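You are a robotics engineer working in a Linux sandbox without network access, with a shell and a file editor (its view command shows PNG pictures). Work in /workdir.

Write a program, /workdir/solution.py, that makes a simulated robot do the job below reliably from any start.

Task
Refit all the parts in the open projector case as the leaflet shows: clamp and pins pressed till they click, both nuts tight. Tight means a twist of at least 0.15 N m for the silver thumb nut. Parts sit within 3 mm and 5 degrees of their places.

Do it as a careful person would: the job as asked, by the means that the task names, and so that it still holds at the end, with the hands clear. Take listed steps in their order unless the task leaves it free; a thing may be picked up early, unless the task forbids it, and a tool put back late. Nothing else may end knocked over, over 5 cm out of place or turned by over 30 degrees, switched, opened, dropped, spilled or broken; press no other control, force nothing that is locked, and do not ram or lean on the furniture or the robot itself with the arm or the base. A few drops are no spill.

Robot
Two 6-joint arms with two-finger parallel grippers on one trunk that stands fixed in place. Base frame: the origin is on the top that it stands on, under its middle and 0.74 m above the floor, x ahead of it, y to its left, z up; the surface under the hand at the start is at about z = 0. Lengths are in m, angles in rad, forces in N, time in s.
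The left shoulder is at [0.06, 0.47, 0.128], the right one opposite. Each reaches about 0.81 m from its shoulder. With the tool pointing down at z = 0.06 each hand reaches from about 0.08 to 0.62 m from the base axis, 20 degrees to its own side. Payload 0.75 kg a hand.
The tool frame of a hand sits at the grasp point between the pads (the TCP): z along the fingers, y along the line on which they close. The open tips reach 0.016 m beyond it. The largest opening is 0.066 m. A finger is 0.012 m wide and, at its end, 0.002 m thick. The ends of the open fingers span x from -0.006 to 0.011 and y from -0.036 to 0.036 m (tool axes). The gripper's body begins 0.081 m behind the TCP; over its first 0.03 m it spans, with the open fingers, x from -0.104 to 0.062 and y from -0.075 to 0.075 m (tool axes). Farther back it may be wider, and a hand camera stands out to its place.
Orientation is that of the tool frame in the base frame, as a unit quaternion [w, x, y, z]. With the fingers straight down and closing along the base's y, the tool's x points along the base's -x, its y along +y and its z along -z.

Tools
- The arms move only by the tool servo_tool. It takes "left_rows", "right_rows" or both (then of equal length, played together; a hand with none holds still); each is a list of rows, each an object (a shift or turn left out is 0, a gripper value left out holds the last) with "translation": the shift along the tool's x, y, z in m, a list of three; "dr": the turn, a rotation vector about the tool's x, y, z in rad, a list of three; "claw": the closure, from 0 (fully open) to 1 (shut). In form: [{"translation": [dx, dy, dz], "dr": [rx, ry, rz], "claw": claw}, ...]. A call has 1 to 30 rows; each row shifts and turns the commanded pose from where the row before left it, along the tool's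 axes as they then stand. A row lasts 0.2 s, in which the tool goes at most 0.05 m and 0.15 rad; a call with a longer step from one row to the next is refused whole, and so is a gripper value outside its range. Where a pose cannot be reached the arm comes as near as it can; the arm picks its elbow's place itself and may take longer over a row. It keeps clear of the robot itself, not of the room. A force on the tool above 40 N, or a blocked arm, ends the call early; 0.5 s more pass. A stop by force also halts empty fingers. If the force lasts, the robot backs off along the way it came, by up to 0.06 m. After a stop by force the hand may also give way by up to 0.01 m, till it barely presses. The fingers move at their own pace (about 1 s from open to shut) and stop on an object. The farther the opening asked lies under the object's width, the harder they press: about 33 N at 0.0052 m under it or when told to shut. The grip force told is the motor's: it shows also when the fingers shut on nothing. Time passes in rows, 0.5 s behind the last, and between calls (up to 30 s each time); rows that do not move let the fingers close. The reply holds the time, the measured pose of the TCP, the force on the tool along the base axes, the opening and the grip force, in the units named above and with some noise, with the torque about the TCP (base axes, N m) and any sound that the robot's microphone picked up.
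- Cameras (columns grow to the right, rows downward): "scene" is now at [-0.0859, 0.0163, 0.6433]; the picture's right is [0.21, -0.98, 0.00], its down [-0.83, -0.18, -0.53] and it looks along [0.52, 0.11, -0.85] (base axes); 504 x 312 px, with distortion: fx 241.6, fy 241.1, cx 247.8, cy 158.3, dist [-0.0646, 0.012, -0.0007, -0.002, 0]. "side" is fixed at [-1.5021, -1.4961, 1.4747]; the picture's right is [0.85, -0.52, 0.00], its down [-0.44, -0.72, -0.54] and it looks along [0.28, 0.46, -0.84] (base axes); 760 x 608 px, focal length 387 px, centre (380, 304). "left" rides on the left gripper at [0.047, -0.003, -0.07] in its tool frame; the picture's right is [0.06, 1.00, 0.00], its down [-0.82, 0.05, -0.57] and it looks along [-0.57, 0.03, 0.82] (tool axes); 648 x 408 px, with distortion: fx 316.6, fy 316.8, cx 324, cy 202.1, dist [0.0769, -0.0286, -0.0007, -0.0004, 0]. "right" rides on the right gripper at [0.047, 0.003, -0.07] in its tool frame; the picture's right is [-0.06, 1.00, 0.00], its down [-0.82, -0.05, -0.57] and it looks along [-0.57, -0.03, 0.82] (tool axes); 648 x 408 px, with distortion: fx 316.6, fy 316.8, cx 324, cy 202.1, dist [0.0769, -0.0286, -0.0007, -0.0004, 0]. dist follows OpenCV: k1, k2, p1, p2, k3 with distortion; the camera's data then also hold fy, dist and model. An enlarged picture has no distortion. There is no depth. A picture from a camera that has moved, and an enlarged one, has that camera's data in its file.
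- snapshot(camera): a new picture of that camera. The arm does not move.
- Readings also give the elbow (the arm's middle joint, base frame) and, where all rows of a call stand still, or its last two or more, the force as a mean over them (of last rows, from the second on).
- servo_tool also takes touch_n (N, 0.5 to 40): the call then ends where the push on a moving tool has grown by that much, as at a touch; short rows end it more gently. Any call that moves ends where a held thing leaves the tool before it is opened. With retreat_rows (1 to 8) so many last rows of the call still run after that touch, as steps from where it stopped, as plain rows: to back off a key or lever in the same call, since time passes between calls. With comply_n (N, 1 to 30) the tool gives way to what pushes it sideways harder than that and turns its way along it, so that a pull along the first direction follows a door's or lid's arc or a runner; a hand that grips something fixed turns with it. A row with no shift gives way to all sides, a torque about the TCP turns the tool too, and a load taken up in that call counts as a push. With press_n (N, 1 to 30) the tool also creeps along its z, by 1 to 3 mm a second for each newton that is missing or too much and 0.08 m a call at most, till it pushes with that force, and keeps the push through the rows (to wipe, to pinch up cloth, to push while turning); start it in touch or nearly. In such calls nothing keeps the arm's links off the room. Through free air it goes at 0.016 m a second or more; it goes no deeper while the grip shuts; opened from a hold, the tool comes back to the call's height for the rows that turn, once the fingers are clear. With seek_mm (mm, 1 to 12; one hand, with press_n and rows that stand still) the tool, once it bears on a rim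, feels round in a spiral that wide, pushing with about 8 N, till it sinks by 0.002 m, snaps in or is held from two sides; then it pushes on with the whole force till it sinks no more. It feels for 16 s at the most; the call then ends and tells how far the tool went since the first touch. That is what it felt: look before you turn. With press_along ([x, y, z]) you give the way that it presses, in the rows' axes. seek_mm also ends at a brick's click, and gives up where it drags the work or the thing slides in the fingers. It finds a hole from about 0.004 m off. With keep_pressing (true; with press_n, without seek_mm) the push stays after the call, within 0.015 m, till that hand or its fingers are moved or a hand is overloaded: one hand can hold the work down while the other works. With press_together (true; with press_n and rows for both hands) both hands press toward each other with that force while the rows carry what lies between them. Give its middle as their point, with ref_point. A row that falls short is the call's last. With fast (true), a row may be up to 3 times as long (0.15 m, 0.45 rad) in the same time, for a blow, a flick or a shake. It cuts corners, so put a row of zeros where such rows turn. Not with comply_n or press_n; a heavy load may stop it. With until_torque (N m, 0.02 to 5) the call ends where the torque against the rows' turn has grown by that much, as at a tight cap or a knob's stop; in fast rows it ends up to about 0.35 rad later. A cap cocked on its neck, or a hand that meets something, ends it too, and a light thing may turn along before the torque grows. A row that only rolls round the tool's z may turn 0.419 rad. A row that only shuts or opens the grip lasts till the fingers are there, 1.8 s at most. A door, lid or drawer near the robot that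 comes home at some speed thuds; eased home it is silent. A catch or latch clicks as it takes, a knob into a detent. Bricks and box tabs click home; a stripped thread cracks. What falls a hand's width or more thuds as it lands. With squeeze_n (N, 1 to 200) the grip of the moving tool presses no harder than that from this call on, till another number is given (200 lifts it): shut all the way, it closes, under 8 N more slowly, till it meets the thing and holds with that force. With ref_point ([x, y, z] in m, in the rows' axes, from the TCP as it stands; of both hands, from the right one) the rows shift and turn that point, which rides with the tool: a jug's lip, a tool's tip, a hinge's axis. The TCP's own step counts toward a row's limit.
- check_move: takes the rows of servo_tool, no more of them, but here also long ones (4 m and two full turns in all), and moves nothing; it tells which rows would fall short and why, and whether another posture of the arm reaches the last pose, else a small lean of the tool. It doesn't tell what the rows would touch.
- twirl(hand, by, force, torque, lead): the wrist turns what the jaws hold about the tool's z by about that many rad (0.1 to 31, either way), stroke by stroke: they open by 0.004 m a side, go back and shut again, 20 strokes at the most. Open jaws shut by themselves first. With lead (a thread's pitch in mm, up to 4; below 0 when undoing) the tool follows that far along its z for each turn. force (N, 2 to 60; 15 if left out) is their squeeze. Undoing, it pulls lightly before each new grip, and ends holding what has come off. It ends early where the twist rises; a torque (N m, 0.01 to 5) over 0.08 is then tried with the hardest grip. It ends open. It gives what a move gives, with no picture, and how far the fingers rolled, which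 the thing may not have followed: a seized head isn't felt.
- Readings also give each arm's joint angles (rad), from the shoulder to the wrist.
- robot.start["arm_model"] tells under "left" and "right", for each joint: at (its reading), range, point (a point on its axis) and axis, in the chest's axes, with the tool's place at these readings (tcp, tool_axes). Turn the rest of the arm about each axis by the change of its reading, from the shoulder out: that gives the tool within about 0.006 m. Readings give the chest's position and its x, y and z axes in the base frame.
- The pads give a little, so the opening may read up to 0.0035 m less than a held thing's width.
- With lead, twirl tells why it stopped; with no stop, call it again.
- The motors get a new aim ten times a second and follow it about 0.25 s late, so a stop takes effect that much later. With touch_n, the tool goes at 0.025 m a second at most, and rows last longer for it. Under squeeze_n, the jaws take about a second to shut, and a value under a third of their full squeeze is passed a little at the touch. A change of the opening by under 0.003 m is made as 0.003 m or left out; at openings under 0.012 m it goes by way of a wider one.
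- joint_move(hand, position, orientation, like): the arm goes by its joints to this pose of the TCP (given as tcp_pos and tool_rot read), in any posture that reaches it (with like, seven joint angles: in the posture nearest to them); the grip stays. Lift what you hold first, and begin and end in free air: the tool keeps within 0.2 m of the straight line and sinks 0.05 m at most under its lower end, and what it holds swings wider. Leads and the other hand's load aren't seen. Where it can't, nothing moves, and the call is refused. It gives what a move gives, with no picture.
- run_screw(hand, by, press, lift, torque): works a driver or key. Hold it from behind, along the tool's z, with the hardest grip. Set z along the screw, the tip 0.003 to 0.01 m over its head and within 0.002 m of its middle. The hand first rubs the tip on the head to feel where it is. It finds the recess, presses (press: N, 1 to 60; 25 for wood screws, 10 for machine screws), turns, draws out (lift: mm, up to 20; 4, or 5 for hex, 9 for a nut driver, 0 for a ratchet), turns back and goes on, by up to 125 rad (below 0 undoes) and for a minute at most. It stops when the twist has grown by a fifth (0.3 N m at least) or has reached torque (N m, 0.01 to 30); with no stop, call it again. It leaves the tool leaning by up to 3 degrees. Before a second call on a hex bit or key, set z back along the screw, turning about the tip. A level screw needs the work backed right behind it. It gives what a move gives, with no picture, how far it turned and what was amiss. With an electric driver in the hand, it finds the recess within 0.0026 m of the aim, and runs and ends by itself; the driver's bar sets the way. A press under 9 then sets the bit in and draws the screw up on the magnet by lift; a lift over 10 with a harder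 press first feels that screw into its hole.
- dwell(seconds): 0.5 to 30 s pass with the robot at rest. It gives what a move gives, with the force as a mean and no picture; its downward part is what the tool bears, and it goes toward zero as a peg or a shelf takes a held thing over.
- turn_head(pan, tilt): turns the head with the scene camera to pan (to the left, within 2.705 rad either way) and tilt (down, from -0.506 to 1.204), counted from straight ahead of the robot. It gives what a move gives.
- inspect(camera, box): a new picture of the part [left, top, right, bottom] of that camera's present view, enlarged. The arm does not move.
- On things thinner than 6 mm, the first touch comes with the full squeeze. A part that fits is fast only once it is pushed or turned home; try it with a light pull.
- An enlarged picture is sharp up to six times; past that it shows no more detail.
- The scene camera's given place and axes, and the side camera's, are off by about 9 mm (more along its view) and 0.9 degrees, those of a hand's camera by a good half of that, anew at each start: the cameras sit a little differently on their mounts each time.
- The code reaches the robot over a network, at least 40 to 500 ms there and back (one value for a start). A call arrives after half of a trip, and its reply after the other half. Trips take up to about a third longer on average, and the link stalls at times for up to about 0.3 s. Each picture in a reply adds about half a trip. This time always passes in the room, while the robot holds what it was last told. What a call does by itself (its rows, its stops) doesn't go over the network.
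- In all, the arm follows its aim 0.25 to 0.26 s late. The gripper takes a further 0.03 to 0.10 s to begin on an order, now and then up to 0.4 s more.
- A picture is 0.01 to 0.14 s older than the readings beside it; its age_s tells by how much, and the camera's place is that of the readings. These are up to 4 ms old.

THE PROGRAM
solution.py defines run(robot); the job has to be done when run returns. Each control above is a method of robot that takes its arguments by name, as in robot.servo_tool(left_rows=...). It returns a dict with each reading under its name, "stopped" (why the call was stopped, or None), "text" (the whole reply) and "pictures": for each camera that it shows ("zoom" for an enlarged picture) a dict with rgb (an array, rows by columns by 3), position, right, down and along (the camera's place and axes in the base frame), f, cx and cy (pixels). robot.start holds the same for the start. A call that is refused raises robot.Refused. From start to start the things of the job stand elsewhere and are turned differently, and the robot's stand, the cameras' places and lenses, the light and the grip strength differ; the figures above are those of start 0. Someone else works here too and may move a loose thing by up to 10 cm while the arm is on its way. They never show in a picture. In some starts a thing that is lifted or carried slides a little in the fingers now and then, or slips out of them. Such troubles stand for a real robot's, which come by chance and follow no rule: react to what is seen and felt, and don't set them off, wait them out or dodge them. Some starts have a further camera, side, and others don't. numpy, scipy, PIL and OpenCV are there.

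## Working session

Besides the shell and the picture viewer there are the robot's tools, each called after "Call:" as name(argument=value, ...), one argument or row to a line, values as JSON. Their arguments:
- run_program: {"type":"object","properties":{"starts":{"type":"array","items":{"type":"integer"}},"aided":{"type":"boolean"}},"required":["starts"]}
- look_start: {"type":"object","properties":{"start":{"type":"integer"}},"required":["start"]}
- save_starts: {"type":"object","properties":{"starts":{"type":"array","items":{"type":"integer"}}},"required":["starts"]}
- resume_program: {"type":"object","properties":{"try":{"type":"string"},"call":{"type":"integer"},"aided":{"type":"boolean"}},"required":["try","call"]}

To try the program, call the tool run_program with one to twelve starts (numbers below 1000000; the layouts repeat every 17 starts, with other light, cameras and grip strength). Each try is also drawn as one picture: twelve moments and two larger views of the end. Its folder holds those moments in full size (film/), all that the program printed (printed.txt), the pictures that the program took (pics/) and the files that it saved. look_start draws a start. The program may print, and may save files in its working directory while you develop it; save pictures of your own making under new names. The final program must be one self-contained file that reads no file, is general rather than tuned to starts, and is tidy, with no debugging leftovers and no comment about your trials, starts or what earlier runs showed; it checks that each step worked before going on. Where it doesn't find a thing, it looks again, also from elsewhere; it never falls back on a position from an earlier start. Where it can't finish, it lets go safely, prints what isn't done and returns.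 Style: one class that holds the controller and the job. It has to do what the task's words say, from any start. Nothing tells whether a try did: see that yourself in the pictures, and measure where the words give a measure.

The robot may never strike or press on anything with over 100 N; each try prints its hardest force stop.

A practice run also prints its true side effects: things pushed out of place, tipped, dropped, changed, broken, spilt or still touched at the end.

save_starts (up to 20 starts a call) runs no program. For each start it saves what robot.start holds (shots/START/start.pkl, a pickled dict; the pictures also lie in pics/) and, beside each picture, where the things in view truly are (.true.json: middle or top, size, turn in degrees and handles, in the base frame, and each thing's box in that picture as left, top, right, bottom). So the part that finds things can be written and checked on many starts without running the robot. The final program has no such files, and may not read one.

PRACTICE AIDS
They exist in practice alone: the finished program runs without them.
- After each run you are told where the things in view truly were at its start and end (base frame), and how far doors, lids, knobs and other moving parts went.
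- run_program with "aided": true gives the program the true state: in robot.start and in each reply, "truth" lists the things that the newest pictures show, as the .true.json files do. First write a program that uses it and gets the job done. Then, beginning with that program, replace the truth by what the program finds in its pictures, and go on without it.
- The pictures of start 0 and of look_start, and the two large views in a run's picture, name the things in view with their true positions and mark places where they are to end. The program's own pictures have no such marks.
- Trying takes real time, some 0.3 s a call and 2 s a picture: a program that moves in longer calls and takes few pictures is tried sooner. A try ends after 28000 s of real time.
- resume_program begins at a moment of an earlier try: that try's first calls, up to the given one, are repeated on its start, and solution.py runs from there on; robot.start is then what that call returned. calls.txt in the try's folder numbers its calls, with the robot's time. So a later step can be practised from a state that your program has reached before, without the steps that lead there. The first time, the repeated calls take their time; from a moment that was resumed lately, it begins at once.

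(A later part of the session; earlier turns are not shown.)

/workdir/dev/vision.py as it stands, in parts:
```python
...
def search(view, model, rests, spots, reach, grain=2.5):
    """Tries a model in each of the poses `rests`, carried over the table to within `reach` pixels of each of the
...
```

View /workdir/v/a.png

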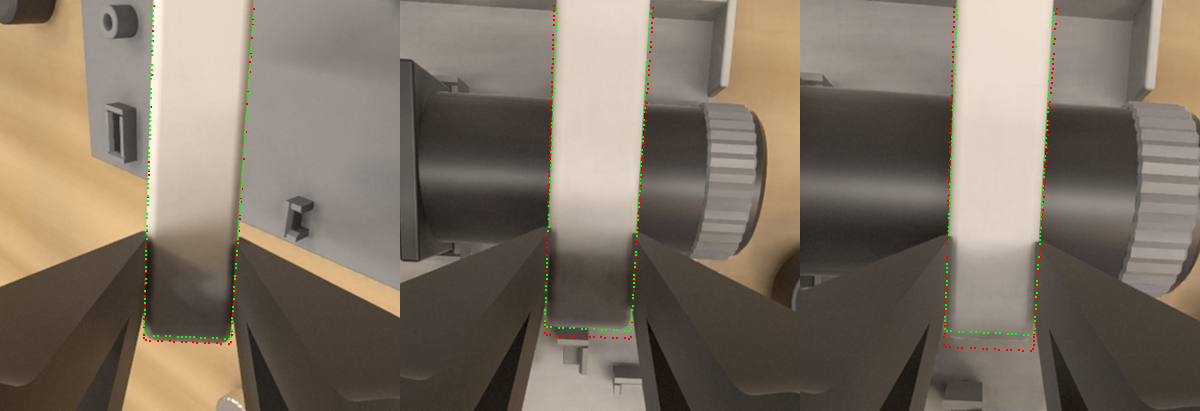

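```bash
cd /workdir/dev; cat > t57.py <<'E'
import glob,re,numpy as np,collections
for f in sorted(glob.glob('/workdir/runs/02[036]_start*/trace.txt')):
    out=[];cur=None;k=0
    for l in open(f):
        w=l.split()
        if len(w)<3: continue
        if w[2]=='PLAN':
            m=re.search(r"PLAN (.*) \('(\w+)'",l); cur=m and (m[1],m[2]); k=0
        if w[2]=='load' and cur:
            v=np.array([float(x) for x in re.findall(r'-?\d+\.\d*',l.split('load')[1])]); k+=1
            if cur[1] in('fit_in','put_down') and k<=2 and (np.abs(v[1:4]).max()>1.5 or abs(v[5])>3): out.append('%s %s%s%d %.2f(%.1f %.1f %.0f°)'%(w[0],cur[0].split()[-1][:5],cur[1][0].upper(),k,v[0],v[1],v[3],v[5]))
    print(f.split('/')[-2],'; '.join(out[:14]))
E
python t57.py; grep -n "^def fit" -A48 vision.py
```

```text
020_start11 816 boardF1 0.80(0.2 5.0 1°); 872 pinF1 0.45(1.3 -1.0 4°); 876 pinF2 0.48(-1.5 1.5 -4°); 938 pinF1 0.46(1.1 -0.9 4°)
020_start12 
020_start13 302 panelF1 0.62(-0.1 4.4 1°); 342 lensF1 0.55(-0.7 2.3 2°); 917 pinF2 0.43(0.7 -1.2 -3°); 972 pinF1 0.47(-0.9 1.7 1°)
020_start14 
020_start15 983 pinF1 0.44(1.5 -1.3 4°)
020_start16 915 pinF2 0.49(-0.9 0.3 -5°)
023_start1 211 glassF1 0.64(-0.7 3.1 1°); 250 panelF1 0.58(-1.6 1.9 -1°); 485 fanF1 0.69(1.0 -2.3 -5°); 523 filteF1 0.72(-0.1 4.7 0°); 983 coverF1 0.75(0.1 4.2 1°)
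023_start2 857 filteF1 0.68(-2.4 1.6 13°); 1681 pinF1 0.44(1.1 -0.2 4°)
023_start3 173 lensF1 0.64(-0.6 3.8 -1°); 237 glassF1 0.68(-0.0 5.0 0°)
023_start4 942 pinF1 0.44(1.3 -0.8 4°)
023_start5 860 filteF1 0.60(0.8 -0.6 -46°); 885 filteF1 0.69(-0.0 2.2 2°); 971 boardF1 0.49(1.1 -3.2 -0°); 1065 speakF1 0.53(2.5 -5.7 -3°); 1217 pinF1 0.49(-2.0 2.0 -4°); 1221 pinF2 0.46(0.5 -1.0 -4°); 1281 pinF2 0.48(0.3 -0.5 -3°)
023_start7 696 boardP1 0.79(0.4 0.3 4°)
026_start2 
026_start3 112 funneF1 0.79(0.2 3.9 0°); 156 blockF1 0.82(0.1 1.7 1°); 197 lensF1 0.66(-1.1 3.3 1°); 275 glassF1 0.66(-0.0 2.9 0°); 279 glassF2 0.63(-0.3 2.7 2°); 898 speakP1 0.63(0.3 3.3 0°); 1062 pinF2 0.47(1.5 -1.7 4°)
026_start5 349 glassP1 0.68(-2.5 -1.9 -0°); 380 glassF1 0.55(0.6 0.1 -4°); 580 glassF2 0.68(-0.9 6.0 0°)
026_start6 950 speakF1 0.59(-0.5 4.3 -1°); 994 boardP1 0.78(-0.1 6.6 -0°); 1178 pinF1 0.46(-0.7 2.1 1°); 1183 pinF2 0.48(1.7 -2.2 1°)
026_start7 394 lensF1 0.67(-0.3 4.0 1°)
026_start8 199 lensF1 0.62(0.3 2.0 -0°); 543 clampF1 0.73(0.2 1.6 -5°); 632 clampF1 0.60(-3.5 7.5 24°)
200:def fit(views, model, T, covariance, reaches=(8, 4), unders=None, expected=None, gap=4.0, rough=0.0):
201-    """Refines a model's pose on the edges in views. The pose is expected at `expected` (else T), with the given
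202-    covariance in the model's frame. Each edge of the model may be off by `rough` mm, and each view by its doubt."""
203-    expected, offsets = T if expected is None else expected, np.zeros(2 * len(views))
204-    prior = np.diag(np.r_[np.zeros(6), np.repeat([view.doubt for view in views], 2) ** -2.0])
205-    prior[:6, :6] = np.linalg.inv(covariance)
206-    for reach in reaches:
207-        rows = []
208-        for k, (view, under) in enumerate(zip(views, unders or [None] * len(views))):
209-            line = outline(view, model, T, under, gap)
210-            if len(line.uv):
211-                scale = view.f / apply(inverse(view.T) @ T, line.points)[:, 2]
212-                aside = np.kron(np.eye(len(views))[k], line.across * scale[:, None])
213-                line.uv = line.uv + scale[:, None] * offsets[2 * k:2 * k + 2]
214-                edge = model.edge_of[line.index]
215-                rows.append((np.c_[slopes(view, T, line.points, line.across), aside], *edges_near(view, line, reach),
216-                             np.maximum(np.bincount(edge)[edge] / 2, 3) * (rough * scale) ** 2))
217-        if not rows:
218-            return Record(T=T, covariance=covariance, score=0.0, count=0)
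219-        J, places, strengths, noise = map(np.concatenate, zip(*rows))
220-        step, information = settle_edges(J, places, strengths, noise, prior,
221-                                         np.r_[step_of(inverse(expected) @ T), offsets], np.geomspace(reach / 2.2, 0.7, 14))
222-        T, offsets = T @ nudge(step[:6]), offsets + step[6:]
223-    slack = 0.9 + 0.15 * np.sqrt(noise)[:, None] * bool(rough)
224-    hit = (strengths * np.exp(-0.5 * ((places - (J @ step)[:, None]) / slack) ** 2)).max(1)
225-    return Record(T=T, covariance=np.linalg.inv(information)[:6, :6], score=hit.mean(), count=len(hit))
226-
227-
228-def colour_match(view, model, T, under=None):
229-    """How well a model's colours go with a view, and the share of the model that is not hidden there."""
230-    part, under = window(view, model, T, under)
231-    drawn = render(part, [(model, T)], under)
232-    seen = drawn.owner[drawn.face] == 0
233-    if seen.sum() < 20:
234-        return 0.0, 0.0
235-    every = 1 + seen.sum() // 3000
236-    light, kinds = view.light[part.area][seen][::every], model.kinds[drawn.face[seen][::every] - drawn.firsts[0]]
237-    match = sum(likeness(light[kinds == k], model.palette[k]).sum() for k in np.unique(kinds)) / len(kinds)
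238-    hull = cv2.convexHull(pixels(view, apply(T, model.corners)).astype(np.float32))
239-    frame = (np.array([(0, 0), (1, 0), (1, 1), (0, 1)]) * view.size).astype(np.float32)
240-    framed = cv2.intersectConvexConvex(hull, frame)[0] / max(cv2.contourArea(hull), 1)
241-    return float(match), framed * seen.sum() / np.count_nonzero(render(part, [(model, T)]).face)
242-
243-
244-# ---------------------------------------------------------------- finding things
245-
246-def shrunk(picture, scale):
247-    return cv2.blur(picture, (scale | 1, scale | 1))[::scale, ::scale]
248-
```

```bash
cd /workdir/dev; ls; wc -l *.py | tail -80; cat make.py; cat res.sh; cat trace.txt; cat e1.txt
```

```text
__pycache__
base.py
bundle.py
cal.py
casefit.pkl
casemodel.py
cnt.py
core.py
detect.py
dev2.py
e1.txt
e2.txt
e3.txt
ed.py
er.txt
fake.py
fz.py
geom.py
job1.py
job2.py
job3.py
job4.py
kin.py
make.py
mo.py
p1.py
p2.py
parts.py
pf.py
pf2.py
pm.py
res.sh
scenecam.pkl
scenery.py
st.py
sum.sh
sv.py
t1.py
t10.py
t11.py
t12.py
t13.py
t14.py
t15.py
t16.py
t17.py
t18.py
t19.py
t2.py
t20.py
t21.py
t22.py
t23.py
t24.py
t25.py
t26.py
t27.py
t28.py
t29.py
t3.py
t30.py
t31.py
t32.py
t33.py
t34.py
t35.py
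t36.py
t37.py
t38.py
t39.py
t4.py
t40.py
t41.py
t42.py
t43.py
t44.py
t45.py
t46.py
t47.py
t48.py
t49.py
t5.py
t50.py
t51.py
t52.py
t53.py
t54.py
t55.py
t56.py
t57.py
t6.py
t7.py
t8.py
t9.py
tr.sh
trace.txt
tw.sh
views.py
vision.py
vision_old.py
    51 fake.py
    14 fz.py
   156 geom.py
   306 job1.py
   308 job2.py
   206 job3.py
   511 job4.py
   121 kin.py
    22 make.py
     7 mo.py
   275 p1.py
    27 p2.py
   129 parts.py
    52 pf.py
    33 pf2.py
    36 pm.py
   203 scenery.py
    17 st.py
    11 sv.py
    24 t1.py
     9 t10.py
     9 t11.py
    43 t12.py
    12 t13.py
    18 t14.py
    21 t15.py
    26 t16.py
    42 t17.py
     8 t18.py
    18 t19.py
     8 t2.py
    10 t20.py
    18 t21.py
    17 t22.py
    32 t23.py
    18 t24.py
    13 t25.py
    11 t26.py
    23 t27.py
    11 t28.py
    36 t29.py
    23 t3.py
    16 t30.py
    16 t31.py
    30 t32.py
    16 t33.py
    16 t34.py
    10 t35.py
    15 t36.py
    21 t37.py
    10 t38.py
     6 t39.py
    27 t4.py
    16 t40.py
    18 t41.py
    10 t42.py
    15 t43.py
    12 t44.py
    15 t45.py
    21 t46.py
    11 t47.py
    19 t48.py
    17 t49.py
    12 t5.py
    15 t50.py
    20 t51.py
    23 t52.py
    18 t53.py
    11 t54.py
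    13 t55.py
    17 t56.py
    12 t57.py
    30 t6.py
    25 t7.py
    18 t8.py
    16 t9.py
    55 views.py
   358 vision.py
   219 vision_old.py
  6886 total
import re,sys
HEAD='''"""Refits the parts of an open projector case with two arms, going by the cameras alone."""
import heapq
import itertools
from functools import partial
from types import SimpleNamespace as Record

import cv2
import numpy as np
from scipy.spatial import ConvexHull, cKDTree
from scipy.spatial.transform import Rotation
'''
def source():
    out=HEAD
    for f in 'geom vision kin scenery parts detect job1 job2 job3 job4'.split():
        s=re.sub(r'^(from \S+ import .*|import \S+)\n','',open(f'/workdir/dev/{f}.py').read(),flags=re.M).strip('\n')
        out+=('\n' if s.startswith('    ') else '\n\n')+s+'\n'
    return out
if __name__=='__main__':
    s=source(); open('/workdir/dev/core.py','w').write(s)
    if len(sys.argv)>1: open('/workdir/solution.py','w').write(s if sys.argv[1]=='final' else s+'\n\n'+open('/workdir/dev/trace.txt').read()+open(f'/workdir/dev/{sys.argv[1]}.txt').read())
    print(len(s.splitlines()),'lines')
#!/bin/bash
# res.sh RUN_DIR:CALL ... : solution.py resumes from whichever of these states fits (E=e2 picks another main)
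cd /workdir/dev; L=""; for a in "$@"; do f=/workdir/runs/${a%:*}/state_${a#*:}.pkl; ls $f >/dev/null || exit 1; L="$L $f"; done
sed "s#^RESUME = .*#RESUME = '$L'#" ${E:-e1}.txt > er.txt; python make.py er
# ================================================================ development wrapper
import pickle, time, traceback, os
np.set_printoptions(precision=1, suppress=True, linewidth=200)
LOG = open('trace.txt', 'w', buffering=1)
JOINTS = open('joints.txt', 'w', buffering=1)
os.makedirs('ov', exist_ok=True)


class Proxy:
    def __init__(self, robot, start, n):
        self.real, self.start, self.n, self.Refused, self.truth, self.t = robot, start, n, robot.Refused, {}, 0

    def __getattr__(self, name):
        def call(**kw):
            try:
                r = getattr(self.real, name)(**kw)
            except self.Refused as e:
                say('REFUSED', name, str(e)[:200])
                raise
            finally:
                self.n += 1
            self.t = r.get('time_s', self.t)
            for t in r.get('truth', []):
                self.truth[t['name']] = t
            if name != 'inspect':
                self.last = r
                rows = kw.get('left_rows') or kw.get('right_rows')
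                hand = kw.get('hand') or ('left' if 'left_rows' in kw else 'right')
                rest = {k: v for k, v in kw.items() if k not in ('left_rows', 'right_rows', 'position', 'orientation', 'hand', 'like')}
                words = [l for l in r['text'].splitlines() if l.split(':')[0] not in r and l.strip()]
                if hand + '_tcp_pos' in r:
                    say('  .', name[:5], hand[0], len(rows) if rows else '', rest or '', np.array(r[hand + '_tcp_pos']) * 1000, 'F', np.array(r[hand + '_ft_force']), 'Mz %.2f' % r[hand + '_moment'][2] if 'until_torque' in kw or abs(r[hand + '_moment'][2]) > .08 else '',
                        'gap %.1f' % (r[hand + '_finger_gap'] * 1000), 'g', r[hand + '_gripper_force'], r['stopped'] or '', ' | '.join(words)[:400],
                        {k: v for k, v in r.items() if 'sound' in k or 'heard' in k} or '')
            return r
        return call


def say(*a):
    print(P.n, '%.0f' % P.t, *[x for x in a if not (isinstance(x, str) and x == '')], file=LOG)


def brief(T):
    s = step_of(T)
    return '%s %s' % (s[:3], np.degrees(s[3:]))


def picture(view, shown, tag):
    im = (255 * (view.rgb / 255.) ** 0.7).astype(np.uint8)
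    for (model, T, under), col in zip(shown, ((0, 255, 0), (255, 0, 255), (0, 200, 255))):
        for u in outline(view, model, T, under, gap=4).uv:
            x, y = np.round(u).astype(int)
            im[y:y + 2, x:x + 2] = col
    cv2.putText(im, tag, (4, 20), 0, 0.7, (255, 255, 0), 2)
    cv2.imwrite(f'ov/{tag}.jpg', im[:, :, ::-1], [1, 88])


ARM = 'command errors covariance sightings sag sense adrift hold q gap width grip'.split()


class Traced(Refitter):
    def dump(self, tag):
        state = dict(start=self.robot.start, n=P.n, parts=[{k: v for k, v in vars(p).items() if k not in ('kind', 'place', 'name', 'pending')} for p in self.parts],
                     arms=[({k: v for k, v in vars(a).items() if k not in ('part', 'limbs', 'foot')}, a.part and self.parts.index(a.part), a.foot.T) for a in self.arms],
                     things=[t.T for t in (self.case, self.leaflet, self.rack, self.mat)],
                     rest={k: getattr(self, k) for k in ('walls', 'strange', 'scene', 'casts', 'phantoms') if k != 'phantoms'})
        pickle.dump(state, open(f'state_{P.n}.pkl', 'wb'))
        say('STATE', tag, *[np.round(a.friction / FRICTION, 1) for a in self.arms])

    def restore(self, state):
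        for p, d in zip(self.parts, state['parts']):
            vars(p).update(d)
        for a, (d, k, T) in zip(self.arms, state['arms']):
            vars(a).update(d)
            if 'reversals' not in d: a.friction = FRICTION.copy()
            a.command = d['command']
            a.part, a.foot.T = None if k is None else self.parts[k], T
        for t, T in zip((self.case, self.leaflet, self.rack, self.mat), state['things']):
            t.T = T
        vars(self).update(state['rest'])

    def snap(self, *a):
        view = super().snap(*a)
        self.seen = getattr(self, 'seen', [])[-3:] + [view]
        pickle.dump((cv2.imencode('.png', view.rgb)[1], view.f, view.centre, view.T, view.cast), open(f'ov/{P.n}.pkl', 'wb'))
        return view

    def plan(self, part):
        self.dump(part.name)
        t = time.time()
        step = super().plan(part)
        say('PLAN', part.name, step and (step.action.__name__, step.arm.hand, 'cost %.1f' % getattr(step, 'cost', 0), 'tilt %.0f' % np.degrees(np.arccos(min(1, -step.T[2, 2]))), 'gap', getattr(step, 'gap', 0)), '%.0fs' % (time.time() - t))
        return step

    def sight_case(self, view):
        before = view.T
        case = super().sight_case(view)
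        say('case', view.arm.hand[0], 'None' if case is None else 'cam moved %s rest %s' % (brief(inverse(before) @ view.T), brief(inverse(self.case.T) @ case)))
        picture(view, [(self.case.model, self.case.T if case is None else case, self.drawing(view, [self.case]))], f'{P.n}case')
        return case

    def sight_fingers(self, arm):
        ok = super().sight_fingers(arm)
        say('fingers', arm.hand[0], ok, arm.errors[6:9], np.degrees(arm.errors[9:12]))
        view = self.seen[-1]
        view.T = mount_of(arm)
        picture(view, [(m, T, None) for m, T in self.fingers(np.eye(4), 60)], f'{P.n}fingers')
        return ok

    def look_at(self, arm, part, *a):
        before = part.T
        found = super().look_at(arm, part, *a)
        say('look', part.name, found, '%.2f' % part.quality, brief(inverse(before) @ part.T))
        view = self.seen[-1]
        picture(view, [(part.kind.model, part.T, self.drawing(view, [part]))], f'{P.n}look')
        return found

    def look_at_load(self, arm, *a):
        before, part = arm.hold, arm.part
        found = super().look_at_load(arm, *a)
        say('load %.2f' % found, brief(inverse(shift(*TIP)) @ arm.hold @ inverse(before) @ shift(*TIP)))
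        for k, view in enumerate(self.seen[-2:]):
            picture(view, [(part.kind.model, part.T, self.drawing(view, [part]))], f'{P.n}load{k}')
        return found

    def check_place(self, arm, part):
        r = super().check_place(arm, part)
        say('PLACED', part.name, part.done, np.round(r, 2).tolist(), self.true_miss(part))
        for k, view in enumerate(self.seen[-2:]):
            if part.T is not None:
                picture(view, [(part.kind.model, part.T, self.drawing(view, [part]))], f'{P.n}place{k}')

    def fit_in(self, part, step):
        super().fit_in(part, step)
        if part.done and part.kind.fixing:
            say('PLACED', part.name, True, [1, 0, 0])

    def screw_down(self, part, step):
        super().screw_down(part, step)
        say('PLACED', part.name, True, [1, 0, 0])

    def true_miss(self, part):
        return ''

    def complain(self, trouble):
        say('TROUBLE', trouble)

    def track_case(self, view):
        before = self.case.T
        super().track_case(view)
        if before is not self.case.T:
            say('CASE MOVED', brief(inverse(before) @ self.case.T))

    def look_round(self, wanted):
        say('LOOK ROUND, missing', [p.name for p in self.parts if p.T is None])
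        super().look_round(wanted)
        say('LOOKED ROUND, missing', [p.name for p in self.parts if p.T is None])

    def whole_view(self):
        view = super().whole_view()
        pickle.dump((cv2.imencode('.png', view.rgb)[1], view.f, view.centre, view.T, view.cast), open(f'ov/{P.n}.pkl', 'wb'))
        return view

    def run_through(self, arm, *a, **k):
        r = super().run_through(arm, *a, **k)
        if True:
            print(arm is self.arms[1], *joints_for(arm, arm.command, arm.q), *arm.q, *r[arm.hand + '_ft_force'], *r[arm.hand + '_moment'], file=JOINTS)
        return r

    def bear_down(self, arm, T, force, point):
        r = super().bear_down(arm, T, force, point)
        say('  bear', force, self.miss(arm, T, point))
        return r

    def slide(self, arm, T, *a, **k):
        reply = super().slide(arm, T, *a, **k)
        say('  miss', self.miss(arm, T), 'deg %.1f' % angle(T, tool_at(arm, arm.q)))
        return reply


def begin(robot, resume=None):
    global P
    if resume:
        states = [pickle.load(open(r, 'rb')) for r in resume.split()]
        state = min(states, key=lambda s: sum(np.abs(np.array(robot.start[d['hand'] + '_joint angles'])[d['used']] - d['q']).sum() for d, _, _ in s['arms']))
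        P = Proxy(robot, state['start'], state['n'])
        job = Traced(P)
        job.restore(state)
    else:
        P = Proxy(robot, robot.start, 0)
        job = Traced(P)
    return job


def run(robot):
    job = begin(robot, RESUME)
    try:
        main(job)
    except Exception:
        say(traceback.format_exc())
        print(traceback.format_exc()[-90:])
    job.dump('end')




RESUME = None


def main(job):
    if RESUME:
        job.get_ready = lambda: True
        advance = job.advance
        job.advance = lambda part: part.done or advance(part)
    job.work()
    for arm in job.arms:
        say('ARM', arm.hand, np.degrees(arm.errors[:6]), arm.errors[6:9], np.degrees(arm.errors[9:12]), arm.errors[12:15], np.degrees(arm.errors[15:]))
```

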